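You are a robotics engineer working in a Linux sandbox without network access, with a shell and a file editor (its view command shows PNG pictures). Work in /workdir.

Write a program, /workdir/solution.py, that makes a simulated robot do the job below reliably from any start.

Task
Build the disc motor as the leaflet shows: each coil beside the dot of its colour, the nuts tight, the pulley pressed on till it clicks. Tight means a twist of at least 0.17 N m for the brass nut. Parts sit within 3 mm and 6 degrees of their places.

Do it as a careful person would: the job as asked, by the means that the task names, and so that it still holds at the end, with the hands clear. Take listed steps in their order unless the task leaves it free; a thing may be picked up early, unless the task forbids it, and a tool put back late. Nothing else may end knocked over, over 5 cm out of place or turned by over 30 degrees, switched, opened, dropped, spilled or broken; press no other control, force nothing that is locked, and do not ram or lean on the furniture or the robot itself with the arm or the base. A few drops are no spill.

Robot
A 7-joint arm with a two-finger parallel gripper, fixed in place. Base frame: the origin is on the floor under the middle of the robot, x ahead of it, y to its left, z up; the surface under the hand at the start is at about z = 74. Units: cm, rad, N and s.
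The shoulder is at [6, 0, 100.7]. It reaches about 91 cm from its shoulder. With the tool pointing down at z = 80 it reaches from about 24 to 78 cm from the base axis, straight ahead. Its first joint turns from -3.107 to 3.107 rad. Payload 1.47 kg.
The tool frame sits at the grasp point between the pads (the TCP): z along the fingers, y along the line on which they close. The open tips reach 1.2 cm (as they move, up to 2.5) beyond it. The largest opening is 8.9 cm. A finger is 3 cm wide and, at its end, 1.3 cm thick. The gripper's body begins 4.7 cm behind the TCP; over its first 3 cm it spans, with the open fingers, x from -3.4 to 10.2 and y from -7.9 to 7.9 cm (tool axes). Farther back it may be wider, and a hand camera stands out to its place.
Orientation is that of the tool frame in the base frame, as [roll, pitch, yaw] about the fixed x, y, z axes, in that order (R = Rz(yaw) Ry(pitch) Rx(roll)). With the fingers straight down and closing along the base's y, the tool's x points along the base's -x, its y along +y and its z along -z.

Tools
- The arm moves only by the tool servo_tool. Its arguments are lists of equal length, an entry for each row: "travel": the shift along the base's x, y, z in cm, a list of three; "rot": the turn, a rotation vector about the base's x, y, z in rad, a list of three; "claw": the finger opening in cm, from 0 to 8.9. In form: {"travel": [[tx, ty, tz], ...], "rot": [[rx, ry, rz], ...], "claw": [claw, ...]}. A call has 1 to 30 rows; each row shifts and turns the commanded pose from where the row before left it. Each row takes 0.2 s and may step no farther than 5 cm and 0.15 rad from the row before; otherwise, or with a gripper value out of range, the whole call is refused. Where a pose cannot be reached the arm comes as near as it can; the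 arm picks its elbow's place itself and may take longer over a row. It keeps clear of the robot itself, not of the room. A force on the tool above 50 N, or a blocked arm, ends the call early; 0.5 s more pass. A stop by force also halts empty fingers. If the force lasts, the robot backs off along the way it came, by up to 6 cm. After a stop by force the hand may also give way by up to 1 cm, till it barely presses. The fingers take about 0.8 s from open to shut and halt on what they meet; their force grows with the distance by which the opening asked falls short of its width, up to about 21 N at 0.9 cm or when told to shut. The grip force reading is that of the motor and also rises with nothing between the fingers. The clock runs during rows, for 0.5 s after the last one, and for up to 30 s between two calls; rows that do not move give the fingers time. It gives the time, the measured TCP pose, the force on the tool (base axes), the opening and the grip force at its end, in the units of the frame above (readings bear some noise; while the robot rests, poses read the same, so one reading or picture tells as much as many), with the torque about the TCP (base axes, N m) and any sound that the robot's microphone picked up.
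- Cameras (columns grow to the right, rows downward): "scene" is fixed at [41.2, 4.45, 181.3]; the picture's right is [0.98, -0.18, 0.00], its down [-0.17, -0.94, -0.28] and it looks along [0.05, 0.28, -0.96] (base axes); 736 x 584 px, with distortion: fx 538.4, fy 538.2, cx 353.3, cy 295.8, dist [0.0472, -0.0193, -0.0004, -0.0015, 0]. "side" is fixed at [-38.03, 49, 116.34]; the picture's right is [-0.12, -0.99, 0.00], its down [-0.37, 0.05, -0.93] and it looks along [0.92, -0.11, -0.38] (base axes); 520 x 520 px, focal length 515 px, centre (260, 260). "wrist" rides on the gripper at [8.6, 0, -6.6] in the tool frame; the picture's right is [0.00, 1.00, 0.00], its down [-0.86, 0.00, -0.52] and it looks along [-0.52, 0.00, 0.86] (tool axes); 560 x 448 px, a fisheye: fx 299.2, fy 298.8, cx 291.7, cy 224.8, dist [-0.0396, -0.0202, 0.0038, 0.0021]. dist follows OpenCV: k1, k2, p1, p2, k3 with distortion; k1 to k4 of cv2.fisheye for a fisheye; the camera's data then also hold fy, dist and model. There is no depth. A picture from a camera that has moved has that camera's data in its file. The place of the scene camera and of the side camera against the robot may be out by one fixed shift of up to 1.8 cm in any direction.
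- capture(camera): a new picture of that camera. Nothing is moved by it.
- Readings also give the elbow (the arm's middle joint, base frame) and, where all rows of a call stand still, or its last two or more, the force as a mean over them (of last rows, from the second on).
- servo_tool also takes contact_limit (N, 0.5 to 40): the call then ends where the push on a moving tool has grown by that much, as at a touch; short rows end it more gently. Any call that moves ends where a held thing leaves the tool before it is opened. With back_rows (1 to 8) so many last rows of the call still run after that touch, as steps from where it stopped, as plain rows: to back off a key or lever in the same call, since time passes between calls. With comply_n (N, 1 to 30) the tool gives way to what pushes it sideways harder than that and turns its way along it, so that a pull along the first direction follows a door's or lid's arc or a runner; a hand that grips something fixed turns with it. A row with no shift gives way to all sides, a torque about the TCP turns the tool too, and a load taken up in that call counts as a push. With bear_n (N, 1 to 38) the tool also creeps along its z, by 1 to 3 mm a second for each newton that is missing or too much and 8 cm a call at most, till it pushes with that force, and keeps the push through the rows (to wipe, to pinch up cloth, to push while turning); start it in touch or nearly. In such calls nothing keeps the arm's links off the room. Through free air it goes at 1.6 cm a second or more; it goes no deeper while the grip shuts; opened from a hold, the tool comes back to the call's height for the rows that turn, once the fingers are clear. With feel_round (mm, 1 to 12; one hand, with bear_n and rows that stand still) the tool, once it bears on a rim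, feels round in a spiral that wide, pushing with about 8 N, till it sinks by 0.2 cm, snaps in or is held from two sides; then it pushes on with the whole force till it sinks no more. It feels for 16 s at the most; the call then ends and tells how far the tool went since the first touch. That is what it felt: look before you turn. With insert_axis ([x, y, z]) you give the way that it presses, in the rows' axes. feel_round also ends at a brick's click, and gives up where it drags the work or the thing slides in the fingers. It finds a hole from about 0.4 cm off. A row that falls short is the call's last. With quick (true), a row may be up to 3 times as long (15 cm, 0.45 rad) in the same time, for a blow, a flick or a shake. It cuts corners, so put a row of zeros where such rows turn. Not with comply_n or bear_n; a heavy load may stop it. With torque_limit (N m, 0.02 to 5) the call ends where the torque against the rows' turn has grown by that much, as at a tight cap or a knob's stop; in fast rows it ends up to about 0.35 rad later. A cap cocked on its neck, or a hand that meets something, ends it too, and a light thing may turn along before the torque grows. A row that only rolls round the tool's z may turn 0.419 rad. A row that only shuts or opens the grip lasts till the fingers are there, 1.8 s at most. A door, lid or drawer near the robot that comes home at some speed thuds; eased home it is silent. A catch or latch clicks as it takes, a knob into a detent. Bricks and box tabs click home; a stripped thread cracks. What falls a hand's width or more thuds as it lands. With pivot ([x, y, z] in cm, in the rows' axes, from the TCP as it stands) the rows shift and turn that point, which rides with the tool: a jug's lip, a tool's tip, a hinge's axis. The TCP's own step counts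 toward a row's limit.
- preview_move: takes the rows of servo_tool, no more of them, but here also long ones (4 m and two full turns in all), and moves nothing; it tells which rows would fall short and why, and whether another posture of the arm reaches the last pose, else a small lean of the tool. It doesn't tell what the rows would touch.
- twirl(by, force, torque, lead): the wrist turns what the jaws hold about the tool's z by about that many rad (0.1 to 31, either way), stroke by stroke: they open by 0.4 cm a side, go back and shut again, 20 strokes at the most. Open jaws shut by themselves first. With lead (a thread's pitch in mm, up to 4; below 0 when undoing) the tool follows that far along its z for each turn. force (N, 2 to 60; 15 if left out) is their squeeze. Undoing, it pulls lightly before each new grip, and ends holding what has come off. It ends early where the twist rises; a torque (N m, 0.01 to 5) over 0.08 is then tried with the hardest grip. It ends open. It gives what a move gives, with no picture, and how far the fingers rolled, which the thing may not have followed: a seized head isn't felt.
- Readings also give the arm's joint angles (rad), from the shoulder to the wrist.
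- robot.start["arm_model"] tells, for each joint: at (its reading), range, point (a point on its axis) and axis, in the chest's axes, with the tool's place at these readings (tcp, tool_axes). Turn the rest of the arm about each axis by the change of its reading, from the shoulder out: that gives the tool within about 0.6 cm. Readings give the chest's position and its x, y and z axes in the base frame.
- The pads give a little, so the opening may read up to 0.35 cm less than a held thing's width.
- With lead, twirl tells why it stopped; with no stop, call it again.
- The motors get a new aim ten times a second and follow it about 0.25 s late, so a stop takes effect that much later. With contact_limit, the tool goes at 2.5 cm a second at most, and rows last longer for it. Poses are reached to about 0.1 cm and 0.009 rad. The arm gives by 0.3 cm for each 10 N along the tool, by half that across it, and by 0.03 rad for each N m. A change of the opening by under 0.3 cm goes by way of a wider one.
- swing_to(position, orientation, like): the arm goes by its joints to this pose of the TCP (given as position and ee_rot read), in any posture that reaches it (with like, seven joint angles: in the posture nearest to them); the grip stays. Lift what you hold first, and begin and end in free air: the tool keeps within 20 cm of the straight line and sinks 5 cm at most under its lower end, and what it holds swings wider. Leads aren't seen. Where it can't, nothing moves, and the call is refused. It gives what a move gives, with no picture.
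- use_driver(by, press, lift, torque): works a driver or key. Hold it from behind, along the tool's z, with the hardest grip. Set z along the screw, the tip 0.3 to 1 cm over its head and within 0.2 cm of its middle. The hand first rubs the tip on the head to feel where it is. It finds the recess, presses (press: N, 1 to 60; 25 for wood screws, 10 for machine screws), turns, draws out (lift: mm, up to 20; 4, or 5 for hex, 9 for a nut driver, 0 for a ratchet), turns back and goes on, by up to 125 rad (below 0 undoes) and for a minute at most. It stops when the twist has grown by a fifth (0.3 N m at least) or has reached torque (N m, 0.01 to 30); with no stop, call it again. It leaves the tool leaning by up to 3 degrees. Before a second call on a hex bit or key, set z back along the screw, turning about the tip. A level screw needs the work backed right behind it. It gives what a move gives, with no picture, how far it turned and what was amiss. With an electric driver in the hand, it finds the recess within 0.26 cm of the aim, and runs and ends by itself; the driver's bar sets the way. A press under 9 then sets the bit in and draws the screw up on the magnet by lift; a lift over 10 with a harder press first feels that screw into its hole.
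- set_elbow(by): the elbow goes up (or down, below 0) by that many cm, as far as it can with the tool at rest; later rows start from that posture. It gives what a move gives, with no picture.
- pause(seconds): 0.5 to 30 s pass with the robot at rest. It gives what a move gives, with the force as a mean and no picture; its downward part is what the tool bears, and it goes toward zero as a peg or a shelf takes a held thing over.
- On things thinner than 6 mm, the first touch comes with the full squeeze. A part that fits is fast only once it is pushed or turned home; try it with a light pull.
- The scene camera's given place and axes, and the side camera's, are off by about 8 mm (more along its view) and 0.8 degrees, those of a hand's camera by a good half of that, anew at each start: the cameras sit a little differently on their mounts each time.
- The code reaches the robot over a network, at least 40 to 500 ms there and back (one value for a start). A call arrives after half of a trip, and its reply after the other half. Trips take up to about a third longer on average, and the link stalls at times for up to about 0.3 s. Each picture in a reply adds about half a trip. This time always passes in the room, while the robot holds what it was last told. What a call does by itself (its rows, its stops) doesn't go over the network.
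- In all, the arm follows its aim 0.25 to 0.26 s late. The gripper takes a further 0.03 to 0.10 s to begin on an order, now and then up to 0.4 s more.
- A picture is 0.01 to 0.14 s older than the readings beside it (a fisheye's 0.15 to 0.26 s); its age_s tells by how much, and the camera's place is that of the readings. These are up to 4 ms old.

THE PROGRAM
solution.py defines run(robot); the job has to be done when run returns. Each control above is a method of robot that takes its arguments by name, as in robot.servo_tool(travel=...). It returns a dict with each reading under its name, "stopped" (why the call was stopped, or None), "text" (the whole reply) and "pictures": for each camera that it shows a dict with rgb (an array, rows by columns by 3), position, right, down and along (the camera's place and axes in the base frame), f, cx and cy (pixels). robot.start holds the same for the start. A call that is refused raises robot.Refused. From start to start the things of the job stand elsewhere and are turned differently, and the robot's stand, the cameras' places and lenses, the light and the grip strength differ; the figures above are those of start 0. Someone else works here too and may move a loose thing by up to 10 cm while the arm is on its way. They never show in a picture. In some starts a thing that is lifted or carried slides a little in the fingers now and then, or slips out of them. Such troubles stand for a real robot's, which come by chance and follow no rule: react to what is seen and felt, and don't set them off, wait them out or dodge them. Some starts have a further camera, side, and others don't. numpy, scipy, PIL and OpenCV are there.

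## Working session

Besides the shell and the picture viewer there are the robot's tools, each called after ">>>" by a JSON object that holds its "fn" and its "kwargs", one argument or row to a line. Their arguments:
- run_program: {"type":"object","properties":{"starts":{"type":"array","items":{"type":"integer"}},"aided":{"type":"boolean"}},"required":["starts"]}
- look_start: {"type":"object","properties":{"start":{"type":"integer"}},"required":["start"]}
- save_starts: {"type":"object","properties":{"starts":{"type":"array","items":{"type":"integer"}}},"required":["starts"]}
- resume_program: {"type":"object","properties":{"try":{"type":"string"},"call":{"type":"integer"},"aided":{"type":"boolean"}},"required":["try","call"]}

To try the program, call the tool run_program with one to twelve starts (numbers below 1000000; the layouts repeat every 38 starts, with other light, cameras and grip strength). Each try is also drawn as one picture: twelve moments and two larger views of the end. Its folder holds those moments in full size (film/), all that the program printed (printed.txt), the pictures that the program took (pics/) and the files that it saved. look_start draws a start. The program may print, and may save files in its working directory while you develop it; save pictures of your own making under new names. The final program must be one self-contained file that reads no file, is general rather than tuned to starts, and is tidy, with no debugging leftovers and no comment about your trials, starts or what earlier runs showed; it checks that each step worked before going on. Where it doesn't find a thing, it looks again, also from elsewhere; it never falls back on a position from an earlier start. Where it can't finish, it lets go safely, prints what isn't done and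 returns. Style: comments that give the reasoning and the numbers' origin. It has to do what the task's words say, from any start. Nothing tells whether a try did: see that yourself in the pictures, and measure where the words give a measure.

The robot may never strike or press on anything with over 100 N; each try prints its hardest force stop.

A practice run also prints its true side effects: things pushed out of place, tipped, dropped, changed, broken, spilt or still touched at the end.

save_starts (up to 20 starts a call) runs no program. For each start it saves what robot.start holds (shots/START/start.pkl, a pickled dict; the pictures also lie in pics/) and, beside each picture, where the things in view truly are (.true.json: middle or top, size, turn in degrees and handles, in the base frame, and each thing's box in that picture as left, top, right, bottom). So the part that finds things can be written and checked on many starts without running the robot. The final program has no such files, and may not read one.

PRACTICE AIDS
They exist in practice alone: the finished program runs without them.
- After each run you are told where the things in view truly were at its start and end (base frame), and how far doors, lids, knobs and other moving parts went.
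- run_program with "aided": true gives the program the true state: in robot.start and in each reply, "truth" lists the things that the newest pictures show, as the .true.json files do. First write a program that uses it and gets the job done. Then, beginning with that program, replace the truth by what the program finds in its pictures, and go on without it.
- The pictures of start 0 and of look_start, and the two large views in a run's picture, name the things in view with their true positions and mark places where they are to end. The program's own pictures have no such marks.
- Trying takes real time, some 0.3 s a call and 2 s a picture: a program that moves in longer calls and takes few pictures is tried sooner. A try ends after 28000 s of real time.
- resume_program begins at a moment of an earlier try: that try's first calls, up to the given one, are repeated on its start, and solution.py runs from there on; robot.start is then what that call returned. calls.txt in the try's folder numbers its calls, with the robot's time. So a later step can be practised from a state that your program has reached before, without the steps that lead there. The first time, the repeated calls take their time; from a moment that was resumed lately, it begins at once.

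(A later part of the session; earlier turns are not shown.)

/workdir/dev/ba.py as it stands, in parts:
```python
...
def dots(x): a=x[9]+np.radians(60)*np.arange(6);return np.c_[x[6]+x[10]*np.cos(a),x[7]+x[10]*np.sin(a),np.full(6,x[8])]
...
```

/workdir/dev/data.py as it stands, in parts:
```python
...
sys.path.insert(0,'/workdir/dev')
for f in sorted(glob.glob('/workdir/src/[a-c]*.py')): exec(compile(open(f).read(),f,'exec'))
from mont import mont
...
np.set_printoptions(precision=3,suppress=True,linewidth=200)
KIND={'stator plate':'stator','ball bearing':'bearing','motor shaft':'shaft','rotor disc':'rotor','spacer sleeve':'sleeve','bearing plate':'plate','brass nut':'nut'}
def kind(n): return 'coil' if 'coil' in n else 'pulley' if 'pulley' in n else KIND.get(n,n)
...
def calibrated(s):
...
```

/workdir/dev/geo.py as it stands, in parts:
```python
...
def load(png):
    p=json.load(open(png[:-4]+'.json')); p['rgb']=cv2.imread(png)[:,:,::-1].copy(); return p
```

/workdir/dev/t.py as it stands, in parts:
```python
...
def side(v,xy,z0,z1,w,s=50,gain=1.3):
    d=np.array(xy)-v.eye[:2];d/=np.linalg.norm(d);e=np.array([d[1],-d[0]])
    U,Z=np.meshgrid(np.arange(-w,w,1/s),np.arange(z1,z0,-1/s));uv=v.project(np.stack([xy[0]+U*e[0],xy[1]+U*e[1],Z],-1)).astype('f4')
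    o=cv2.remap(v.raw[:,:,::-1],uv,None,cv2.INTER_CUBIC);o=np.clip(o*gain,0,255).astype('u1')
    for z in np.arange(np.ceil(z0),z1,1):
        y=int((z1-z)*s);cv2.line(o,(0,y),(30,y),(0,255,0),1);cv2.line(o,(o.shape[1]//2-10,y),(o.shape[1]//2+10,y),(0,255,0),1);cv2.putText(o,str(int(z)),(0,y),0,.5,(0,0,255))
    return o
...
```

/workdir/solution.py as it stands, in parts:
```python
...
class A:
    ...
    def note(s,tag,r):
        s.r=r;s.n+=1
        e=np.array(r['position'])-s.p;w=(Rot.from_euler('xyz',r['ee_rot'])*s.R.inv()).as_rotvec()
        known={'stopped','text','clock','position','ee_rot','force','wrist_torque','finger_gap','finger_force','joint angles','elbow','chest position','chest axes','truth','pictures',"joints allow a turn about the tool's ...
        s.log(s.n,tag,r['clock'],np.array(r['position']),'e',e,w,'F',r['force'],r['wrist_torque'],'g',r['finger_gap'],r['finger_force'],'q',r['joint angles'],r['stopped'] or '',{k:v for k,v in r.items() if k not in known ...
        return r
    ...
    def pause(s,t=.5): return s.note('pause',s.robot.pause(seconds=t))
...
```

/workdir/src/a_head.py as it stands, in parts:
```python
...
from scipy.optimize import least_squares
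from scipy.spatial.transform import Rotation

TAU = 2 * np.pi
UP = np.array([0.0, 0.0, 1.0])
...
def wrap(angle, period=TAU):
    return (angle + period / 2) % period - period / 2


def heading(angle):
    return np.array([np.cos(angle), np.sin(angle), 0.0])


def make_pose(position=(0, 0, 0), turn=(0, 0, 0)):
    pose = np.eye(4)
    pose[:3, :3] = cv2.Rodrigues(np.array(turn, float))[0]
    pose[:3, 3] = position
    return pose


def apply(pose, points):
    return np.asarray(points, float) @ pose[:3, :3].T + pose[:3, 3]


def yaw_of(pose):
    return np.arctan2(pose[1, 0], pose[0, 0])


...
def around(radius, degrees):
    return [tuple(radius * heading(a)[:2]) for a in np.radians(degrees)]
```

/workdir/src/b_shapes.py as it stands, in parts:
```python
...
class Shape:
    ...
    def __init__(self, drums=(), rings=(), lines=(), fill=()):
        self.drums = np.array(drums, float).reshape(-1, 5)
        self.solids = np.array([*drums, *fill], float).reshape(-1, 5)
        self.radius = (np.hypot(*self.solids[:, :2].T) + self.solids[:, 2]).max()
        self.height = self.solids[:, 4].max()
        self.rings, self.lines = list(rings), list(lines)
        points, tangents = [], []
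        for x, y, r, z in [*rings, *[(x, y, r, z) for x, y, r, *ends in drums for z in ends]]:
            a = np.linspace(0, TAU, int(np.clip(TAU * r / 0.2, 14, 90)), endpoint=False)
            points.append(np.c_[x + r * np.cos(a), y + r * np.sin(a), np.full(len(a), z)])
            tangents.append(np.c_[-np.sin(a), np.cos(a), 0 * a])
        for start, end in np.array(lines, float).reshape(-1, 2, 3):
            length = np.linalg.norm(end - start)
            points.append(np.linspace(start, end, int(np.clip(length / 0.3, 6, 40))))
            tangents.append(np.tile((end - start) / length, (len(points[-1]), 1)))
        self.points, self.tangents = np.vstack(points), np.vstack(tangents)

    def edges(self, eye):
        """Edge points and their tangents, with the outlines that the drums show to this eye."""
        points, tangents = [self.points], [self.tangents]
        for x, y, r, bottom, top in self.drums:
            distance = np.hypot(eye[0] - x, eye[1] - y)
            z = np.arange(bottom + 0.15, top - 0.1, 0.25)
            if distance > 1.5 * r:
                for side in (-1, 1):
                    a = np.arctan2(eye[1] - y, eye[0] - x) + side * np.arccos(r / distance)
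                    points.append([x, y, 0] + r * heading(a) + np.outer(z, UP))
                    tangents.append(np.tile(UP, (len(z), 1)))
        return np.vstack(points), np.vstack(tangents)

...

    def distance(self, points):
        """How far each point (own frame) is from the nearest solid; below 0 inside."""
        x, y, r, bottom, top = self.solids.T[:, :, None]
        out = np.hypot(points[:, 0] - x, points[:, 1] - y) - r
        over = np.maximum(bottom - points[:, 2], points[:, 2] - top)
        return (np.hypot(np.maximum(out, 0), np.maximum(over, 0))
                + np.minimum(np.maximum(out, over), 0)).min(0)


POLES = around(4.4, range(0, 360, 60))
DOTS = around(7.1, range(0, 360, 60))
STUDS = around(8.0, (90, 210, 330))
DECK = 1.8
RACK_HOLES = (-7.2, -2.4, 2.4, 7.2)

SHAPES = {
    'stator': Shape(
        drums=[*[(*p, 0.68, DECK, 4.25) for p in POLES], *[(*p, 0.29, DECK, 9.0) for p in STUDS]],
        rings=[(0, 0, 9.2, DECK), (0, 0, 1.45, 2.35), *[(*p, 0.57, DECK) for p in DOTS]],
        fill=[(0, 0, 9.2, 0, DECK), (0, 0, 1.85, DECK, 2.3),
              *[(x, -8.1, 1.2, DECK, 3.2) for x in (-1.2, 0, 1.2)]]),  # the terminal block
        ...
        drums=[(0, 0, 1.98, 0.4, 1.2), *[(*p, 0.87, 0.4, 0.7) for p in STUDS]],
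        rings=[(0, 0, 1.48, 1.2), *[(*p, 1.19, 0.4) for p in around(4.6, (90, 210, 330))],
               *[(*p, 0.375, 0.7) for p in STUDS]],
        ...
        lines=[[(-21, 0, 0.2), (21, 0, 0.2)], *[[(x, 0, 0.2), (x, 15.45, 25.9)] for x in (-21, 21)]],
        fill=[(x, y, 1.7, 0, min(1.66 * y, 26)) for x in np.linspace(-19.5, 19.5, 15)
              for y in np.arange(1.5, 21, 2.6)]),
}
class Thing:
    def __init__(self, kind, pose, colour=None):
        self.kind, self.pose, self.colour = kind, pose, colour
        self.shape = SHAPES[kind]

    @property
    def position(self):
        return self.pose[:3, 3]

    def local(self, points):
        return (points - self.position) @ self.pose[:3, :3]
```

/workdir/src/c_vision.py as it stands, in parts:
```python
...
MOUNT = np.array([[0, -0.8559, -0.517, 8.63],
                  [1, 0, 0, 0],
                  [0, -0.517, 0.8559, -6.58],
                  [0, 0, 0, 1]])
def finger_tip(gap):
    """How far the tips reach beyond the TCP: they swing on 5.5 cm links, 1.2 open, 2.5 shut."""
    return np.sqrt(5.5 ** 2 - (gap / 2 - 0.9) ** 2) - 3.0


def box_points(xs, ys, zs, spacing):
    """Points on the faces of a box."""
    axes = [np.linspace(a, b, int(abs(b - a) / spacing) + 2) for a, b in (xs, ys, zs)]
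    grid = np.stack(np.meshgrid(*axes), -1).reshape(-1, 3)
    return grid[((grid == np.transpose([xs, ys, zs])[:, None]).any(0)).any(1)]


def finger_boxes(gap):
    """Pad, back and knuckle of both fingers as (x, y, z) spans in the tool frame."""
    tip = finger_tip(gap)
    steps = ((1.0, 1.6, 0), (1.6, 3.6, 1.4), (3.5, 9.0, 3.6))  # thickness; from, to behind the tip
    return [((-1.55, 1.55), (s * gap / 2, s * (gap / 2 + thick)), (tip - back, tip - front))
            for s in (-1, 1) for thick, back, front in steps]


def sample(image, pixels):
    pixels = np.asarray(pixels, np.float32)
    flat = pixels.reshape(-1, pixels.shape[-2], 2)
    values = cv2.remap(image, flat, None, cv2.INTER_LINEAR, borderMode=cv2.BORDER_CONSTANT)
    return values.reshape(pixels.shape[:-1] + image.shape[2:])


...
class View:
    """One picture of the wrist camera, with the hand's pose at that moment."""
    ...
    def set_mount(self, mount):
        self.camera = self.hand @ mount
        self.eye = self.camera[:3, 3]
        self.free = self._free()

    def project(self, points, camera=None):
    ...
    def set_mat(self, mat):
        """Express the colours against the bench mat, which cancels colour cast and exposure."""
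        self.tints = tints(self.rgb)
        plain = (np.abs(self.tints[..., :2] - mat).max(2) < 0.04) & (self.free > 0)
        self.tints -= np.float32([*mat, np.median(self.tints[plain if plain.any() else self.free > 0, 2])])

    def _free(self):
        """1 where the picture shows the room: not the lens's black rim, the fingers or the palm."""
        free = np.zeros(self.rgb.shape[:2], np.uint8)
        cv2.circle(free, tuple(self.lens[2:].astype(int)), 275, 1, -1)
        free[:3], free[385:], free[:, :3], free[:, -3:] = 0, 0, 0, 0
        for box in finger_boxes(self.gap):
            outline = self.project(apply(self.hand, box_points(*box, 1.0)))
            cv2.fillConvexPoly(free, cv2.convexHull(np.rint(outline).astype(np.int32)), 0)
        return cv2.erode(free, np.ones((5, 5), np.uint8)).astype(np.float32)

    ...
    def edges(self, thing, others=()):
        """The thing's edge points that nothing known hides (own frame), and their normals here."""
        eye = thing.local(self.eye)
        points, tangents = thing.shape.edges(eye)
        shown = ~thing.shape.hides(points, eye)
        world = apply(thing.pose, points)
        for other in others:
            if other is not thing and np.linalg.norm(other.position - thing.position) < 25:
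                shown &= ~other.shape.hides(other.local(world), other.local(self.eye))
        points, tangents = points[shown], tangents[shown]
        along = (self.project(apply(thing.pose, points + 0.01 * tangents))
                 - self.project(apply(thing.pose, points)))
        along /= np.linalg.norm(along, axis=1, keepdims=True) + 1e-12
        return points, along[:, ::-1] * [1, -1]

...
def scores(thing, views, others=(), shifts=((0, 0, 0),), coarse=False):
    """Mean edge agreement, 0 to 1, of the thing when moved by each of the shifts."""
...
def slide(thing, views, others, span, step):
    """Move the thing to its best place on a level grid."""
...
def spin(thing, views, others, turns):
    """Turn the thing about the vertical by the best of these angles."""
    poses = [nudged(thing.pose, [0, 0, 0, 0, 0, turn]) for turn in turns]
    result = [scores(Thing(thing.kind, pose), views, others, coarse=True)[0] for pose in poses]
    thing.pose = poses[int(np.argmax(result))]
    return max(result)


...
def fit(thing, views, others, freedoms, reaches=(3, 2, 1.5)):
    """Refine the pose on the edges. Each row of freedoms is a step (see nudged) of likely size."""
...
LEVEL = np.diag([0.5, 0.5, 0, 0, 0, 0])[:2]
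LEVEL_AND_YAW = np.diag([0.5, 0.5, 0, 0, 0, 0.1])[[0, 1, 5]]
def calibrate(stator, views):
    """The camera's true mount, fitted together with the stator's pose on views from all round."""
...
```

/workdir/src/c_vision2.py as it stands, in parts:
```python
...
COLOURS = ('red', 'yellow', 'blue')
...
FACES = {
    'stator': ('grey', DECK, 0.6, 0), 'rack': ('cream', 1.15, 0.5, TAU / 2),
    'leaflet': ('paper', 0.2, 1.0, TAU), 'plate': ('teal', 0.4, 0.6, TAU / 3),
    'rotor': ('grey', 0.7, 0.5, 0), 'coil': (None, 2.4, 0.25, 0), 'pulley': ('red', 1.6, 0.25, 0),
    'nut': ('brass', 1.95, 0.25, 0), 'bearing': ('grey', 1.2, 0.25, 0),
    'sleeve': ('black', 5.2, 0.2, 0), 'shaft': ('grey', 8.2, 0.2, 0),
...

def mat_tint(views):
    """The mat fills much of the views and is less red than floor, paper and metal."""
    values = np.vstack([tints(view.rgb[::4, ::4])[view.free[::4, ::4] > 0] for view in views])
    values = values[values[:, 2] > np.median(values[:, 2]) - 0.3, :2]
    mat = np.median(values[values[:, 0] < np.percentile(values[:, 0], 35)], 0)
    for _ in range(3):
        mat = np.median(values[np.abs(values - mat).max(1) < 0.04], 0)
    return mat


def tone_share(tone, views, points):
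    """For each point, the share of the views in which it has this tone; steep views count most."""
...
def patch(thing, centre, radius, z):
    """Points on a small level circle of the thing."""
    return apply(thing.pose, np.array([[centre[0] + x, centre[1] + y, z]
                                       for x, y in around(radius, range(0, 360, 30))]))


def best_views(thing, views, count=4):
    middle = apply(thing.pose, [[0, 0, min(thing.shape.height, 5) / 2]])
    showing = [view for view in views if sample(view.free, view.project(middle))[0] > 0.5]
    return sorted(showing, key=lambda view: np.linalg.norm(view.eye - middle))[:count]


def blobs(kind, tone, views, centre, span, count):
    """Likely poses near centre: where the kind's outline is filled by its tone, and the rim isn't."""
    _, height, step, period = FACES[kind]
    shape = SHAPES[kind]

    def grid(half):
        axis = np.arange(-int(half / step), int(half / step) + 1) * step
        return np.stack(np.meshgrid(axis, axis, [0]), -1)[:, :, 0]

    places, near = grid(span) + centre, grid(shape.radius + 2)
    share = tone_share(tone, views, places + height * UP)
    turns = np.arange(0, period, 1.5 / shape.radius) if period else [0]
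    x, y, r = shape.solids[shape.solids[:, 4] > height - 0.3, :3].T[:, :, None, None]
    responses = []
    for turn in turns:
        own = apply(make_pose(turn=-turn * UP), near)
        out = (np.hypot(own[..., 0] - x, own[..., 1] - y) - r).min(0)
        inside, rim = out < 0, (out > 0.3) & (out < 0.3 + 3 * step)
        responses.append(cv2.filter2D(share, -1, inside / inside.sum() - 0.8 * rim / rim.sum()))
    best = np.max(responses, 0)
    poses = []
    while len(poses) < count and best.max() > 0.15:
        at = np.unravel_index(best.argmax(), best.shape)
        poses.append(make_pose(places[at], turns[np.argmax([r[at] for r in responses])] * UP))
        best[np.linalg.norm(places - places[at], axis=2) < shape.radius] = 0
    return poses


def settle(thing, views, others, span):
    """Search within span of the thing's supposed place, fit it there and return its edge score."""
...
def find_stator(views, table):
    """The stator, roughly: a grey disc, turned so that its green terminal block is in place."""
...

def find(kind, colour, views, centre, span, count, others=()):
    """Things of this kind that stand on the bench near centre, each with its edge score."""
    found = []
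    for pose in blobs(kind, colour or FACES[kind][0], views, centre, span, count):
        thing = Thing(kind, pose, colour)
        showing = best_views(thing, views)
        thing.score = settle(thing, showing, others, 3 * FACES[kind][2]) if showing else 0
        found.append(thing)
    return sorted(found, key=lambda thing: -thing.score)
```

View /workdir/v/a.png

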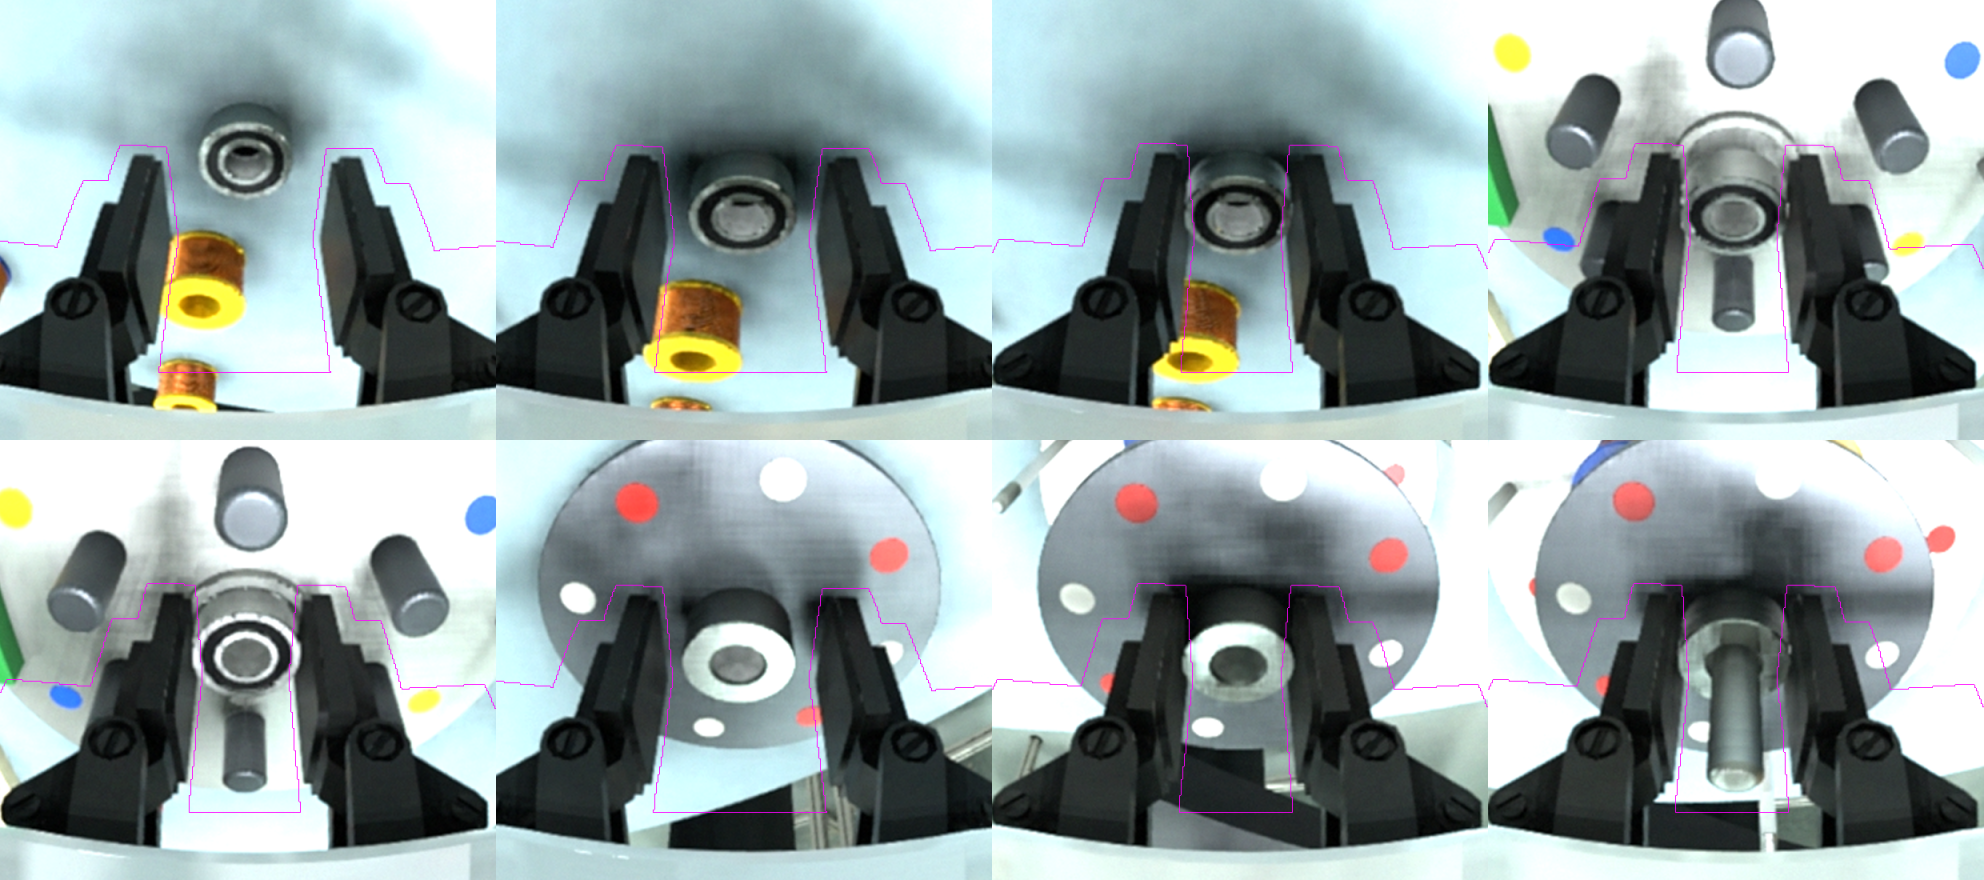

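```bash
cd /workdir; python3 - <<'E'
s=open('src/b_shapes.py').read()
a=s.index("    def distance(self");b=s.index("POLES = ")
s=s[:a].rstrip()+"\n\n\n"+s[b:]
s=s.replace("""        self.rings, self.lines = list(rings), list(lines)
""","""        self.rings = list(rings)  #DBG
        self.skin = np.vstack([self._skin(*solid) for solid in self.solids])
""")
s=s.replace('''    def edges(self, eye):
        """Edge points and their''','''    @staticmethod
    def _skin(x, y, r, bottom, top):
        """Points on a cylinder's side and top, close enough together that no finger fits between."""
        circles = [(r, z) for z in np.linspace(top, bottom, int((top - bottom) / 1.5) + 2)]
        circles += [(inner, top) for inner in np.arange(0, r - 0.4, 0.8)]
        return [(x + dx, y + dy, z) for radius, z in circles
                for dx, dy in around(radius, np.linspace(0, 360, int(10 * radius) + 4)[1:])]

    def edges(self, eye):
        """Edge points and their''')
s=s.replace("""fill=[(x, y, 1.7, 0, min(1.66 * y, 26)) for x in np.linspace(-19.5, 19.5, 15)
              for y in np.arange(1.5, 21, 2.6)]),""","""fill=[(x, y, 1.5, 1.66 * y - 2.5, 1.66 * y) for x in np.linspace(-19.5, 19.5, 15)
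              for y in np.arange(1.5, 16, 2.0)]),""")
s=s.replace('''        self.shape = SHAPES[kind]
''','''        self.shape = SHAPES[kind]
        self.score = 0.0
''')
s=s.replace('''    def local(self, points):''','''    @property
    def skin(self):
        return apply(self.pose, self.shape.skin)

    def local(self, points):''')
open('src/b_shapes.py','w').write(s)
s=open('src/c_vision.py').read()
a=s.index("def box_points");b=s.index("def sample")
s=s[:a]+'''def finger_boxes(gap):
    """Tip, back and knuckle of both fingers as x, y and z spans in the tool frame."""
    tip = finger_tip(gap)
    steps = ((0.9, 1.6, 0), (1.4, 4.2, 1.4), (3.5, 9.0, 4.2))  # thickness; from, to behind the tip
    return [((-1.55, 1.55), sorted((s * gap / 2, s * (gap / 2 + thick))), (tip - back, tip - front))
            for s in (-1, 1) for thick, back, front in steps]


'''+s[b:]
s=s.replace("""            outline = self.project(apply(self.hand, box_points(*box, 1.0)))
""","""            points = np.stack(np.meshgrid(*np.linspace(*np.transpose(box), 5).T), -1).reshape(-1, 3)
            outline = self.project(apply(self.hand, points))
""")
s=s.replace("""if other is not thing and np.linalg.norm(other.position - thing.position) < 25:""","""if other is not thing and other.kind != 'leaflet' and apart(other, thing) < 10:""")
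open('src/c_vision.py','w').write(s)
s=open('src/b_shapes.py').read()
s+='''
def apart(one, other):
    """The level distance between the circles that enclose two things."""
    return np.hypot(*(one.position - other.position)[:2]) - one.shape.radius - other.shape.radius

'''
open('src/b_shapes.py','w').write(s)
s=open('src/c_vision2.py').read()
s=s.replace("""'leaflet': ('paper', 0.2, 1.0, TAU)""","""'leaflet': ('paper', 2.5, 1.0, TAU)""")
s=s.replace("""    share = tone_share(tone, views, places + height * UP)
""","""    heights = (0.4, height / 2, height) if kind == 'sleeve' else (height,)
    share = np.prod([tone_share(tone, views, places + z * UP) for z in heights], 0)
""")
s=s.replace("shape.solids[:, 4] > height - 0.3, :3]","np.abs(shape.solids[:, 4] - height) < 0.3, :3]")
s=s.replace("""    best = np.max(responses, 0)
""","""        if kind == 'leaflet':  # it is set up to be read from the robot's side
            responses[-1] *= places @ heading(turn + TAU / 4) > 0.6 * np.hypot(places[..., 0], places[..., 1])
    best = np.max(responses, 0)
""")
s=s.replace("best[np.linalg.norm(places - places[at], axis=2) < shape.radius] = 0","best[np.linalg.norm(places - places[at], axis=2) < np.clip(shape.radius, 1.5, 8)] = 0")
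a=s.index("def find(kind")
s=s[:a]+'''def find(kind, colour, views, centre, span, count, others):
    """Up to count things of this kind that stand near centre, apart from the others; best first."""
    poses = blobs(kind, colour or FACES[kind][0], views, centre, span, count + 10)
    if kind == 'shaft':  # its sides mirror the mat, so its holes in the rack are tried as well
        poses += [make_pose(apply(rack.pose, [x, 0, 0.1])) for rack in others if rack.kind == 'rack'
                  for x in RACK_HOLES]
    candidates = []
    for pose in poses:
        thing = Thing(kind, pose, colour)
        showing = best_views(thing, views)
        if showing and np.hypot(*thing.position[:2]) < 105 and not overlaps(thing, others):
            thing.score = settle(thing, showing, others, 3 * FACES[kind][2])
            candidates.append(thing)
    found = []
    for thing in sorted(candidates, key=lambda thing: -thing.score):
        if thing.score > CONVINCING[kind] and not overlaps(thing, [*others, *found]):
            found.append(thing)
    log('find', kind, colour, [round(t.score, 2) for t in found], [round(t.score, 2) for t in candidates if t not in found and t.score > 0.15])  #DBG
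    return found[:count]


def overlaps(thing, others):
    """Whether the thing's middle lies within something else; only the shaft belongs in the rack."""
    for other in others:
        if other is not thing and (thing.kind, other.kind) != ('shaft', 'rack'):
            x, y, r = other.shape.solids[:, :3].T
            middle = other.local(thing.position)
            if (np.hypot(middle[0] - x, middle[1] - y) < r + 0.5).any():
                return True
    return False

'''
s=s.replace('''

def mat_tint''','''# Edge scores that count as the real thing: about two thirds of what each gives in a clear view.
CONVINCING = {'stator': 0.3, 'rack': 0.4, 'leaflet': 0.3, 'plate': 0.22, 'rotor': 0.35, 'coil': 0.45,
              'pulley': 0.35, 'nut': 0.36, 'bearing': 0.27, 'sleeve': 0.33, 'shaft': 0.18}


def mat_tint''',1)
open('src/c_vision2.py','w').write(s)
E
cat > src/a_log.py <<'E'
import pickle, time, os  #DBG
np.set_printoptions(precision=2, suppress=True, linewidth=250, legacy='1.25')  #DBG
LOG = None  #DBG
def log(*a):  #DBG
    print(*[round(x, 2) if isinstance(x, float) else x for x in a], file=LOG, flush=True)  #DBG
E
cat > src/d_arm.py <<'E'

# ---------------------------------------------------------------- the arm

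# An aim is the array [x, y, z, yaw, tilt]. yaw is the side of the hand on which the camera
# stands; a tilt above 0 swings the fingers up toward that side. The fingers always close level.

# Link lengths, from the robot's arm_model.
SHOULDER = np.array([6.0, 0.0, 100.7])
UPPER_ARM, FOREARM, WRIST_OFFSET, HAND_LENGTH = 29.77, 35.12, 7.6, 24.68
STRETCH = UPPER_ARM + FOREARM - 0.9  # kept in hand, as a straight elbow steers badly
ROLL_LIMIT = 2.85                    # the last joint ends at 3.1 rad
OPEN = 8.9

# Palm, camera and wrist as x, y and z spans in the tool frame.
BODY = [((-3.8, 3.8), (-6.6, 6.6), (-16, -5.2)), ((3, 10.3), (-2.6, 2.6), (-13, -4.7)),
        ((-7, 7), (-6, 6), (-30, -12))]


class Trouble(Exception):
    """A step didn't work out; the bench has to be looked over before the next try."""


def bearing_of(point):
    return np.arctan2(point[1] - SHOULDER[1], point[0] - SHOULDER[0])


def range_of(point):
    return np.hypot(point[0] - SHOULDER[0], point[1] - SHOULDER[1])


def polar_aim(bearing, distance, z, yaw, tilt):
    return np.array([*(SHOULDER + distance * heading(bearing))[:2], z, yaw, tilt])


def hand_pose(aim):
    pose = make_pose(aim[:3])
    pose[:3, :3] = Rotation.from_euler('xyz', [np.pi, -aim[4], aim[3]]).as_matrix()
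    return pose


def raised(aim, by):
    return aim + [0, 0, by, 0, 0]


def wrist_distance(aim):
    """From the shoulder to the wrist joint, with the wrist's offset turned toward the shoulder."""
    axis = hand_pose(aim)[:3, 2]
    flange = aim[:3] - HAND_LENGTH * axis - SHOULDER
    along = flange @ axis
    return np.hypot(along, np.linalg.norm(flange - along * axis) - WRIST_OFFSET)


def reachable(aim):
    return 17 < wrist_distance(aim) < STRETCH


def within_reach(aim):
    """The aim, drawn in toward the shoulder as far as needed."""
    while wrist_distance(aim) > STRETCH + 0.3 and range_of(aim) > 30:
        aim = polar_aim(bearing_of(aim), range_of(aim) - 0.3, *aim[2:])
    return aim


def upright_posture(aim):
    """Joint angles with the elbow straight above the line to the hand, which leaves the last
    joint its whole range. The two constants are the bends built into upper arm and forearm."""
    bearing, axis = bearing_of(aim), hand_pose(aim)[:3, 2]
    pitch = np.arctan2(axis @ heading(bearing), -axis[2])
    out = range_of(aim) - HAND_LENGTH * np.sin(pitch) - WRIST_OFFSET * np.cos(pitch)
    up = aim[2] - SHOULDER[2] + HAND_LENGTH * np.cos(pitch) - WRIST_OFFSET * np.sin(pitch)
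    span = np.clip(np.hypot(out, up), 10, STRETCH)
    elbow = np.arccos((span ** 2 - UPPER_ARM ** 2 - FOREARM ** 2) / (2 * UPPER_ARM * FOREARM))
    upper = np.arctan2(out, up) - np.arccos((UPPER_ARM ** 2 + span ** 2 - FOREARM ** 2) / (2 * UPPER_ARM * span))
    second, fourth = upper - 0.1773, elbow + 0.1773 + 0.2226
    return [bearing, second, 0.0, fourth, 0.0, np.pi - pitch - second - fourth, bearing - aim[3]]


def path(start, end, step):
    """Aims from start to end, on an arc round the shoulder, no more than step or 0.14 rad apart."""
    a, b = ([bearing_of(aim), range_of(aim), *aim[2:]] for aim in (start, end))
    length = np.linalg.norm([(b[0] - a[0]) * max(a[1], b[1]), b[1] - a[1], b[2] - a[2]])
    count = int(max(length / step, np.hypot(b[3] - a[3], b[4] - a[4]) / 0.14)) + 1
    return [polar_aim(*values) for values in np.linspace(a, b, count + 1)[1:]]


def clearance(aim, boxes, points):
    """The least distance from the points to boxes that ride on the hand; below 0 in overlap."""
    hand = hand_pose(aim)
    local = ((points - hand[:3, 3]) @ hand[:3, :3]).astype(np.float32)
    local = local[(np.abs(local[:, :2]) < 15).all(1) & (local[:, 2] < 12)]
    boxes = np.array(boxes, np.float32)
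    out = np.maximum(boxes[:, None, :, 0] - local, local - boxes[:, None, :, 1])
    return (np.linalg.norm(np.maximum(out, 0), axis=2) + np.minimum(out.max(2), 0)).min(initial=5)


class Arm:
    """Keeps the commanded aim, as servo_tool takes only steps from the last one."""

    def __init__(self, robot):
        self.robot = robot
        self.claw = OPEN
        self.mount, self.mat = MOUNT, None
        self.aim = None
        self.note(robot.start)

    def note(self, reply):
        self.reply, self.gap = reply, reply['finger_gap']
        self.hand = make_pose(reply['position'])
        self.hand[:3, :3] = Rotation.from_euler('xyz', reply['ee_rot']).as_matrix()
        if self.aim is not None: log('   ', reply['clock'], self.hand[:3, 3], 'e', self.hand[:3, 3] - self.aim[:3], (Rotation.from_matrix(self.hand[:3, :3] @ hand_pose(self.aim)[:3, :3].T).as_rotvec() * 100).round(1), 'F', np.array(reply['force']), 'g', self.gap, 'q', np.array(reply['joint angles'])[[2, 6]], (reply['stopped'] or '')[:110], reply.get('heard', ''))  #DBG
        return reply

    def catch_up(self):
        """After a call that ended early or steered itself, the aim is where the hand now is."""
        yaw = self.aim[3] + wrap(yaw_of(self.hand) - self.aim[3])
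        self.aim = np.array([*self.hand[:3, 3], yaw, self.aim[4]])

    def swing(self, aim):
        """Go to the aim by the joints. This also sets the posture and wipes out summed errors."""
        orientation = Rotation.from_matrix(hand_pose(aim)[:3, :3]).as_euler('xyz')
        reply = self.robot.swing_to(position=aim[:3].tolist(), orientation=orientation.tolist(),
                                    like=[float(angle) for angle in upright_posture(aim)])
        self.aim = aim
        self.note(reply)

    def rows(self, aims, **options):
        """Run through the aims, one row each; tells why that ended early, if it did."""
        for first in range(0, len(aims), 30):
            poses = [hand_pose(aim) for aim in (self.aim, *aims[first:first + 30])]
            pairs = list(zip(poses, poses[1:]))
            reply = self.robot.servo_tool(
                travel=[(b[:3, 3] - a[:3, 3]).tolist() for a, b in pairs],
                rot=[Rotation.from_matrix(b[:3, :3] @ a[:3, :3].T).as_rotvec().tolist() for a, b in pairs],
                claw=[self.claw] * len(pairs), **options)
            self.aim = aims[first + len(pairs) - 1]
            if self.note(reply)['stopped']:
                self.catch_up()
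                return reply['stopped']
        return None

    def move(self, *aims, step=3.0, **options):
        starts = (self.aim, *aims)
        return self.rows([aim for a, b in zip(starts, aims) for aim in path(a, b, step)], **options)

    def grip(self, opening):
        self.claw = opening
        self.rows([self.aim])

    def look(self):
        """A picture lags the readings by up to 0.26 s, so the arm has to come to rest first."""
        self.note(self.robot.pause(seconds=0.5))
        picture = self.robot.capture(camera='wrist')['pictures']['wrist']
        view = View(picture, self.hand[:3, 3], self.gap, self.mount)
        if self.mat is not None:
            view.set_mat(self.mat)
        self.looks = getattr(self, 'looks', 0) + 1; log('look', self.looks)  #DBG
        job = self.job; pickle.dump(dict(pic={k: v for k, v in picture.items() if k != 'rgb'}, tcp=self.hand[:3, 3], gap=self.gap, mount=self.mount, mat=self.mat, things=[(t.kind, t.pose, t.colour) for t in job.things()], held=job.held and (job.held.kind, job.grasp, job.held.colour)), DUMP); DUMP.flush()  #DBG
        return view

E
cat > src/e_job.py <<'E'

# ---------------------------------------------------------------- the job

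# kind: width where it is gripped, height of the finger tips above its foot. The heights keep the
# tips off whatever stands round the part's seat.
GRIPS = {'bearing': (2.8, 0.65), 'coil': (3.2, 1.35), 'shaft': (1.2, 6.1), 'rotor': (2.8, 1.0),
         'sleeve': (1.6, 3.2), 'plate': (4.0, 0.6), 'nut': (2.5, 0.9), 'pulley': (3.4, 0.3)}
TILTS = (0, 0.2, 0.35, 0.5, 0.65, 0.8)
ROLLS = np.linspace(-ROLL_LIMIT, ROLL_LIMIT, 39)


class Seat:
    """A part's place on the stator; entry is the height at which its foot first meets anything."""

    def __init__(self, name, kind, place, height, entry):
        self.name, self.kind, self.entry = name, kind, entry
        self.pose = make_pose([*place, height])
        self.colour = self.part = None


def leaflet_steps():
    """The seats in the leaflet's order. Heights are above the stator's foot."""
    middle, shaft_top, stud_top = (0, 0), 10.1, 9.0
    return [Seat('lower bearing', 'bearing', middle, DECK, 2.35),
            *[Seat('coil', 'coil', pole, DECK, 4.3) for pole in POLES],
            Seat('shaft', 'shaft', middle, 1.9, 3.0),
            Seat('rotor', 'rotor', middle, 4.45, shaft_top),
            *[Seat('sleeve', 'sleeve', stud, DECK, stud_top) for stud in STUDS],
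            Seat('bearing plate', 'plate', middle, 7.0, shaft_top),
            Seat('upper bearing', 'bearing', middle, 7.4, shaft_top),
            *[Seat('nut', 'nut', stud, 7.7, stud_top) for stud in STUDS],
            Seat('pulley', 'pulley', middle, 8.9, shaft_top)]


def grasp_aim(thing, yaw, tilt):
    """A tilted finger pinches with its lowest corner, so the part's axis is put close to that."""
    width, height = GRIPS[thing.kind]
    ahead = max(0.4, 1.5 - 2.2 * tilt)
    corner = thing.position - ahead * heading(yaw) + max(0.3, height - ahead * np.tan(tilt)) * UP
    if thing.kind == 'plate':
        corner[2] = thing.position[2] + height
    return aim_with([-1.5, 0, finger_tip(width)], corner, yaw, tilt)


def aim_with(tool_point, point, yaw, tilt):
    """The aim that brings a point of the hand to a point of the room."""
    return np.array([*(point - hand_pose([0, 0, 0, yaw, tilt])[:3, :3] @ tool_point), yaw, tilt])


class Job:
    def __init__(self, robot):
        self.arm = Arm(robot)
        self.arm.job = self  #DBG
        self.seats = leaflet_steps()
        self.stator = None
        self.fixtures, self.loose = [], []
        self.held = self.grasp = None  # the part in the hand, and its pose in the hand's frame
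        self.bench = None              # an outline that is known to lie on the bench
        # The scene camera is pointed at the work, which tells where to look.
        scene = robot.start['pictures']['scene']
        eye, along = np.array(scene['position']), np.array(scene['along'])
        self.middle = bearing_of(eye + along * (74 - eye[2]) / along[2])

    @property
    def table(self):
        return self.stator.position[2]

    def built(self):
        for seat in self.seats:
            if seat.part:
                seat.part.pose = self.stator.pose @ seat.pose
        return [seat.part for seat in self.seats if seat.part]

    def things(self):
        return [self.stator, *self.built(), *self.fixtures, *self.loose] if self.stator else []

    def obstacles(self, *but):
        return np.vstack([thing.skin for thing in self.things() if thing not in but] + [np.zeros((1, 3))])

    # ------------------------------------------------------------ moving about

    def travel(self, goal):
        """Up, across and down, as low as what stands on the way allows."""
        arm, points = self.arm, self.obstacles()
        boxes = finger_boxes(max(arm.claw, arm.gap)) + BODY
        if self.held:
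            skin = apply(self.grasp, self.held.shape.skin)
            boxes.append(np.transpose([skin.min(0), skin.max(0)]))
        for z in np.arange(min(arm.aim[2], goal[2]), 106, 0.75):
            first, last = (within_reach(raised(aim, max(0, z - aim[2]))) for aim in (arm.aim, goal))
            way = path(first, last, 1.5)
            ends = min(clearance(aim, boxes, points) for aim in (first, last))
            if ends > 1.0 and all(clearance(aim, boxes, points) > 1.0 for aim in way):
                break
        log('travel', goal, 'z', z)  #DBG
        # The servo cuts corners by what it covers in its 0.25 s lag, so they get a row of rest.
        aims = path(arm.aim, first, 2.0) + [first] + path(first, last, 3.5) + [last] + path(last, goal, 1.5)
        stopped = arm.rows(aims)
        if stopped:
            raise Trouble(f'the arm was stopped on its way: {stopped}')

    # ------------------------------------------------------------ looking over the bench

    def fan(self, shift=0.0):
        """Views straight down from two arcs; the fingers hide different strips in each."""
        arm = self.arm
        bearings = self.middle + shift + np.radians(np.linspace(-75, 75, 11))
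        if bearing_of(arm.hand[:3, 3]) > self.middle:
            bearings = bearings[::-1]
        # 0.543 rad is the camera's own slant, and 103 cm keeps the hand above the leaflet.
        aims = [polar_aim(b, (60, 38)[i % 2], 103, b, 0.543) for i, b in enumerate(bearings)]
        arm.claw = OPEN
        if arm.aim is None:
            arm.robot.servo_tool(travel=[[0, 0, max(0, 106 - arm.hand[2, 3]) / 8]] * 8,
                                 rot=[[0, 0, 0]] * 8, claw=[OPEN] * 8)
        else:
            arm.move(within_reach(raised(arm.aim, max(0, 103 - arm.aim[2]))))
        arm.swing(aims[0])
        views = [arm.look()]
        for aim in aims[1:]:
            arm.move(aim, step=4.5)
            views.append(arm.look())
        return views

    def first_look(self, shift):
        """Find the stator, calibrate the camera on it and read its dots."""
        arm = self.arm
        views = self.fan(shift)
        arm.mat = mat_tint(views)
        for view in views:
            view.set_mat(arm.mat)
        stator = find_stator(views, 74)
        if stator is None or settle(stator, best_views(stator, views, 1), (), 1) < 0.2:
            raise Trouble('the stator was not found')
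        bearing, close = bearing_of(stator.position), []
        # Different rolls and tilts tell the camera's offsets apart from the stator's place.
        for roll, tilt in ((0, 0.6), (1.0, 0.35), (2.2, 0), (0, 0), (-1.0, 0.35), (-2.2, 0)):
            aim = within_reach(aim_with([0, 0, 15], stator.position + DECK * UP, bearing + roll, tilt))
            aim[2] = max(aim[2], stator.position[2] + 17)
            if not close:
                arm.move(raised(aim, 103 - aim[2]), step=4.5)
            arm.move(aim)
            close.append(arm.look())
        mount = calibrate(stator, close + best_views(stator, views, 3))
        log('mount', (np.linalg.inv(MOUNT) @ mount)[:3, 3], stator.position, np.degrees(yaw_of(stator.pose)), [round(scores(stator, [v])[0], 2) for v in close])  #DBG
        if min(scores(stator, [view])[0] for view in close) < CONVINCING['stator']:
            raise Trouble('the views of the stator disagree')
        for view in views:
            view.set_mount(mount)
        for seat, dot in zip([seat for seat in self.seats if seat.kind == 'coil'], DOTS):
            points = patch(stator, dot, 0.25, DECK)
            seat.colour = max(COLOURS, key=lambda colour: tone_share(colour, close, points).mean())
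        log([seat.colour for seat in self.seats if seat.colour])  #DBG
        if any(sum(seat.colour == colour for seat in self.seats) != 2 for colour in COLOURS):
            raise Trouble('the dots could not be read')
        arm.mount, self.stator = mount, stator
        return views

    def survey(self, attempt=0):
        """List afresh all that stands on the bench. Later attempts look from other places."""
        shift = (0, 0.13, -0.13, 0.4, -0.4)[attempt % 5]
        if self.stator is None:
            views = self.first_look(shift)
        else:
            views = self.fan(shift)
            if settle(self.stator, best_views(self.stator, views), self.built(), 1) < 0.2:
                self.stator = find_stator(views, self.table) or self.stator
                settle(self.stator, best_views(self.stator, views), self.built(), 1)
        centre = polar_aim(self.middle, 35, self.table, 0, 0)[:3]
        self.loose = []
        for kind in ('leaflet', 'rack'):
            if all(thing.kind != kind for thing in self.fixtures):
                self.fixtures += find(kind, None, views, centre, 85, 1, [self.stator])
        wanted = [(seat.kind, seat.colour) for seat in self.seats if not seat.part]
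        # The most telling shapes go first, so that they can't be taken for the plainer ones.
        for kind in ('plate', 'rotor', 'coil', 'pulley', 'nut', 'bearing', 'sleeve', 'shaft'):
            for colour in (None, *COLOURS):
                if (kind, colour) in wanted:
                    self.loose += find(kind, colour, views, centre, 85, wanted.count((kind, colour)), self.things())
        for t in self.things(): log('  ', t.kind, t.colour or '', t.position, range_of(t.position), np.degrees(yaw_of(t.pose)))  #DBG
        if self.bench is None:
            self.bench = cv2.convexHull(np.float32([t.position[:2] for t in (self.stator, *self.loose)]))

    def check_stator(self, view):
        before = self.stator.pose
        others = [*self.things(), *([self.held] if self.held else [])]
        score = fit(self.stator, [view], others, LEVEL_AND_YAW)
        if score < CONVINCING['stator']:
            score = settle(self.stator, [view], others, 1.5)
        log('stator', score, self.stator.position - before[:3, 3], np.degrees(wrap(yaw_of(self.stator.pose) - yaw_of(before))))  #DBG
        if score < 0.2:
            self.stator.pose = before
            raise Trouble('the stator is not where it was')

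    # ------------------------------------------------------------ picking up and setting down

    def plan_grasp(self, thing, tilts):
        """The yaw, tilt and opening with the most room round the hand; upright if possible."""
        width = GRIPS[thing.kind][0]
        points, plans = self.obstacles(thing), []
        for tilt in tilts:
            for roll in ROLLS:
                aim = grasp_aim(thing, bearing_of(thing.position) + roll, tilt)
                if reachable(aim) and reachable(raised(aim, 4)):
                    for spare in (1.4, 0.7):
                        room = clearance(aim, finger_boxes(width + spare) + BODY, points)
                        merit = 4 * min(room, 0.4) + min(room, 1.5) + 0.4 * spare - 0.1 * abs(roll)
                        plans.append((merit - (1.5 + tilt) * (tilt > 0), room, aim[3], tilt, width + spare))
        log('plan', thing.kind, np.array(max(plans, default=[0])))  #DBG
        return max(plans)[2:] if plans else None

    def hover(self, thing, yaw, tilt, opening):
        """Look at the thing from just above its grasp, as it may have been moved meanwhile."""
        arm = self.arm
        aim = grasp_aim(thing, yaw, tilt)
        above = within_reach(raised(aim, thing.shape.height - GRIPS[thing.kind][1] + 1.8))
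        arm.claw = max(opening, min(arm.claw, opening + 1))
        self.travel(above)
        arm.claw = opening
        arm.swing(above)
        before = thing.position.copy()
        score = settle(thing, [arm.look()], self.things(), 0.8)
        log('hover', thing.kind, score, thing.position - before)  #DBG
        if score < CONVINCING[thing.kind]:
            raise Trouble(f'the {thing.kind} is not where it was')

    def pick(self, thing, tilts=TILTS):
        arm = self.arm
        log('PICK', thing.kind, thing.colour, thing.position)  #DBG
        plan = self.plan_grasp(thing, tilts)
        if plan is None:
            raise Trouble(f'the {thing.kind} is out of reach')
        self.hover(thing, *plan)
        aim = grasp_aim(thing, *plan[:2])
        over = raised(aim, thing.shape.height - GRIPS[thing.kind][1] + 0.8)
        if arm.move(over, aim, step=0.45, contact_limit=5):
            raise Trouble(f'the fingers met something on the way down to the {thing.kind}')
        arm.grip(0)
        if abs(arm.gap - GRIPS[thing.kind][0]) > 0.35:
            arm.grip(plan[2])
            raise Trouble(f'the fingers missed the {thing.kind}')
        self.loose.remove(thing)
        view = arm.look()
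        before = thing.pose
        score = fit(thing, [view], self.things(), LEVEL_AND_YAW if thing.kind == 'plate' else LEVEL)
        self.held, self.grasp = thing, np.linalg.inv(view.hand) @ thing.pose
        log('gripped', score, thing.position - before[:3, 3], 'in hand', self.grasp[:3, 3])  #DBG
        g = self.grasp; self.check_held(view); self.grasp = g  #DBG

    def check_held(self, view):
        """Measure how the part sits now: it can slide along the pads and pitch between them."""
        thing, (across, closing, along) = self.held, view.hand[:3, :3].T
        if self.arm.gap < GRIPS[thing.kind][0] - 0.6:
            raise Trouble(f'the {thing.kind} slipped out of the fingers')
        thing.pose = view.hand @ self.grasp
        known = scores(thing, [view])[0]
        freedoms = [[*0.2 * across, 0, 0, 0], [*0.2 * along, 0, 0, 0], [*0.03 * closing, 0, 0, 0],
                    [0, 0, 0, *0.05 * closing], [0, 0, 0, *0.05 * (thing.kind == 'plate') * UP]]
        score = fit(thing, [view], self.things(), freedoms)
        grasp = np.linalg.inv(view.hand) @ thing.pose
        log('held', thing.kind, known, score, grasp[:3, 3] - self.grasp[:3, 3], np.degrees(Rotation.from_matrix(grasp[:3, :3] @ self.grasp[:3, :3].T).as_rotvec()))  #DBG
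        if score > known + 0.1:
            self.grasp = grasp
        thing.pose = view.hand @ self.grasp

    def aim_for(self, position, yaw):
        """The aim that holds the part upright with its foot at position."""
        axis = self.grasp[:3, 2]
        return aim_with(self.grasp[:3, 3], position, yaw, np.arctan2(axis[0], -axis[2]))

    def foot_height(self):
        return (self.arm.hand @ self.grasp)[2, 3]

    def release(self, spare=0.7):
        """Open a little, and rise until the tips are above the part."""
        arm, thing = self.arm, self.held
        thing.pose = arm.hand @ self.grasp
        arm.grip(arm.gap + spare)
        self.held = None
        arm.move(raised(arm.aim, thing.shape.height - GRIPS[thing.kind][1] + 2.0), step=1.0)
        return thing

    def free_spot(self, thing, keep_off=()):
        """The nearest place on the bench, in easy reach, with room for the thing and the fingers."""
        points = np.vstack([self.obstacles(thing), *keep_off])[:, :2]
        spots = np.array([polar_aim(self.middle + b, r, self.table, 0, 0)[:3]
                          for b in np.arange(-1.4, 1.4, 0.03) for r in range(40, 65, 2)])
        spots = spots[[cv2.pointPolygonTest(self.bench, spot[:2].tolist(), True) > 1 for spot in spots]]
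        room = cKDTree(points).query(spots[:, :2])[0] - thing.shape.radius
        merit = np.minimum(room, 3 if thing.kind == 'plate' else 7) - 0.1 * np.linalg.norm(spots - thing.position, axis=1)
        return spots[merit.argmax()]

    def plan_drop(self, position, yaws):
        """Of these yaws, the one that leaves the most room when the fingers open at position."""
        points, boxes = self.obstacles(), finger_boxes(self.arm.gap + 0.7) + BODY
        plans = []
        for yaw in yaws:
            aim = self.aim_for(position, yaw)
            if reachable(aim) and reachable(raised(aim, 8)):
                room = clearance(aim, boxes, points)
                turn = abs(yaw - bearing_of(position) - self.arm.aim[3] + bearing_of(self.arm.aim))
                plans.append((min(room, 1.0) - 0.03 * turn, room, yaw))
        log('plan_drop', np.array(max(plans, default=[0])))  #DBG
        return max(plans)[1:] if plans else (-1, yaws[len(yaws) // 2])

    def set_down(self, keep_off=()):
        arm, thing = self.arm, self.held
        spot = self.free_spot(thing, keep_off)
        log('SET DOWN', thing.kind, spot)  #DBG
        _, yaw = self.plan_drop(spot, bearing_of(spot) + ROLLS)
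        self.travel(self.aim_for(spot + 1.2 * UP, yaw))
        self.check_held(arm.look())
        arm.move(self.aim_for(spot + 0.5 * UP, yaw), self.aim_for(spot - 0.4 * UP, yaw), step=0.2, contact_limit=3)
        self.release(1.0)
        thing.pose = make_pose([*thing.position[:2], self.table], yaw_of(thing.pose) * UP)
        self.loose.append(thing)

    def hook_nearer(self, plate):
        """Draw in a plate whose boss is out of reach, with the shut tips in its nearest window."""
        arm, tip = self.arm, [-1.5, 0, finger_tip(0)]
        yaw, tilt = bearing_of(plate.position), 0.85

        def at_window(rise):
            window = min(apply(plate.pose, [(*p, 0) for p in WINDOWS]), key=range_of)
            return aim_with(tip, window + rise * UP, yaw, tilt)

        arm.claw = 0
        self.travel(within_reach(at_window(2.5)))
        if settle(plate, [arm.look()], self.things(), 0.8) < CONVINCING['plate']:
            raise Trouble('the plate is not where it was')
        arm.move(at_window(1.0), at_window(-0.2), step=0.2, contact_limit=3)
        pull = range_of(plate.position) - 80
        arm.move(polar_aim(bearing_of(arm.aim), range_of(arm.aim) - pull, *arm.aim[2:]), step=0.5)
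        arm.move(raised(arm.aim, 5))
        plate.pose = make_pose(-(pull - 0.8) * heading(yaw)) @ plate.pose
        view = arm.look()
        spin(plate, [view], self.things(), np.linspace(-0.5, 0.5, 11))
        if settle(plate, [view], self.things(), 2) < CONVINCING['plate']:
            raise Trouble('the plate did not follow the fingers')

    # ------------------------------------------------------------ the stator

    def bring_stator_within_reach(self):
        """Nuts need the hand upright over each stud. If one is too far, slide the stator nearer."""
        def farthest(shift):
            return max(range_of(stud + shift) for stud in apply(self.stator.pose, [(*p, 0) for p in STUDS]))

        arm = self.arm
        while farthest(0) > 69.5:  # the upright hand reaches 70 cm at the height where sleeves enter
            start = self.stator.position.copy()
            shifts = [next((d * way for d in np.arange(1, 20, 0.5) if farthest(d * way) < 68.5), None)
                      for way in map(heading, bearing_of(start) + np.pi + np.linspace(-0.8, 0.8, 9))]
            others = [*self.fixtures, *self.loose]

            def room(shift, thing):
                track = np.linspace(start, start + shift, 9)[1:, :2]
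                return cKDTree(thing.skin[:, :2]).query(track)[0].min() - self.stator.shape.radius

            shift = max((s for s in shifts if s is not None), key=lambda s: sum(
                min(room(s, t) - 2, 0) * (1 if t in self.loose else 3) for t in others) - 0.3 * np.linalg.norm(s))
            log('PULL', shift, [(t.kind, round(room(shift, t), 1)) for t in others if room(shift, t) < 4])  #DBG
            for thing in [t for t in self.loose if room(shift, t) < 1.0]:
                self.pick(thing)
                self.set_down([self.stator.skin + shift])
            # Pulled by its leading pole, the stator follows without turning much.
            def pole_aim():
                pole = max(apply(self.stator.pose, [(*p, 2.6) for p in POLES]), key=lambda p: p @ shift)
                across = np.arctan2(*(pole - self.stator.position)[1::-1]) + TAU / 4
                yaw = bearing_of(pole) + wrap(across - bearing_of(pole), np.pi)
                return aim_with([0, 0, finger_tip(1.4)], pole, yaw, 0)

            arm.claw = 2.8
            self.travel(raised(pole_aim(), 4))
            self.check_stator(arm.look())
            if arm.move(raised(pole_aim(), 2.5), pole_aim(), step=0.45, contact_limit=5):
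                raise Trouble('the fingers met something on the way down to the pole')
            arm.grip(0)
            arm.move(arm.aim + [*shift, 0, 0], step=0.6)
            arm.grip(2.8)
            arm.move(raised(arm.aim, 9))
            self.stator.pose = make_pose(shift) @ self.stator.pose
            view = arm.look()
            slide(self.stator, [view], (), 2, 0.2)
            spin(self.stator, [view], (), np.linspace(-0.4, 0.4, 27))
            if settle(self.stator, [view], (), 1.5) < CONVINCING['stator']:
                raise Trouble('the stator did not follow the fingers')

    # ------------------------------------------------------------ fitting parts

    def seat_position(self, seat, height):
        return apply(self.stator.pose, [*seat.pose[:2, 3], height])

    def yaws_for(self, seat):
        bearing = bearing_of(self.seat_position(seat, 0))
        if seat.kind == 'nut':  # wound up, ready for the first stroke
            return np.array([bearing + STROKE / 2])
        if seat.kind == 'plate':  # one of the three ways in which its holes meet the studs
            twist = yaw_of(hand_pose(self.arm.aim) @ self.grasp) - self.arm.aim[3]
            rolls = wrap(yaw_of(self.stator.pose) - twist + np.arange(3) * TAU / 3 - bearing)
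            return bearing + rolls[np.abs(rolls) < ROLL_LIMIT - 0.1]
        return bearing + ROLLS

    def take(self, seat):
        """Get the part for this seat into the hand, in a grasp that can put it there."""
        choice = [t for t in self.loose if (t.kind, t.colour) == (seat.kind, seat.colour)]
        if not choice:
            raise Trouble(f'no {seat.kind} was found')
        thing = min(choice, key=lambda t: np.linalg.norm(t.position - self.stator.position))
        if thing.kind == 'plate' and self.plan_grasp(thing, TILTS) is None:
            self.hook_nearer(thing)
        self.pick(thing)
        if self.arm.aim[4] > 0:
            # Tall parts leave room for a tilted hand at their seats, and stand poorly on the bench.
            room, _ = self.plan_drop(self.seat_position(seat, seat.pose[2, 3]), self.yaws_for(seat))
            if seat.kind not in ('shaft', 'sleeve') or room < 0.3:
                self.set_down()
                self.pick(thing, (0,))

    def line_up(self, seat, yaw):
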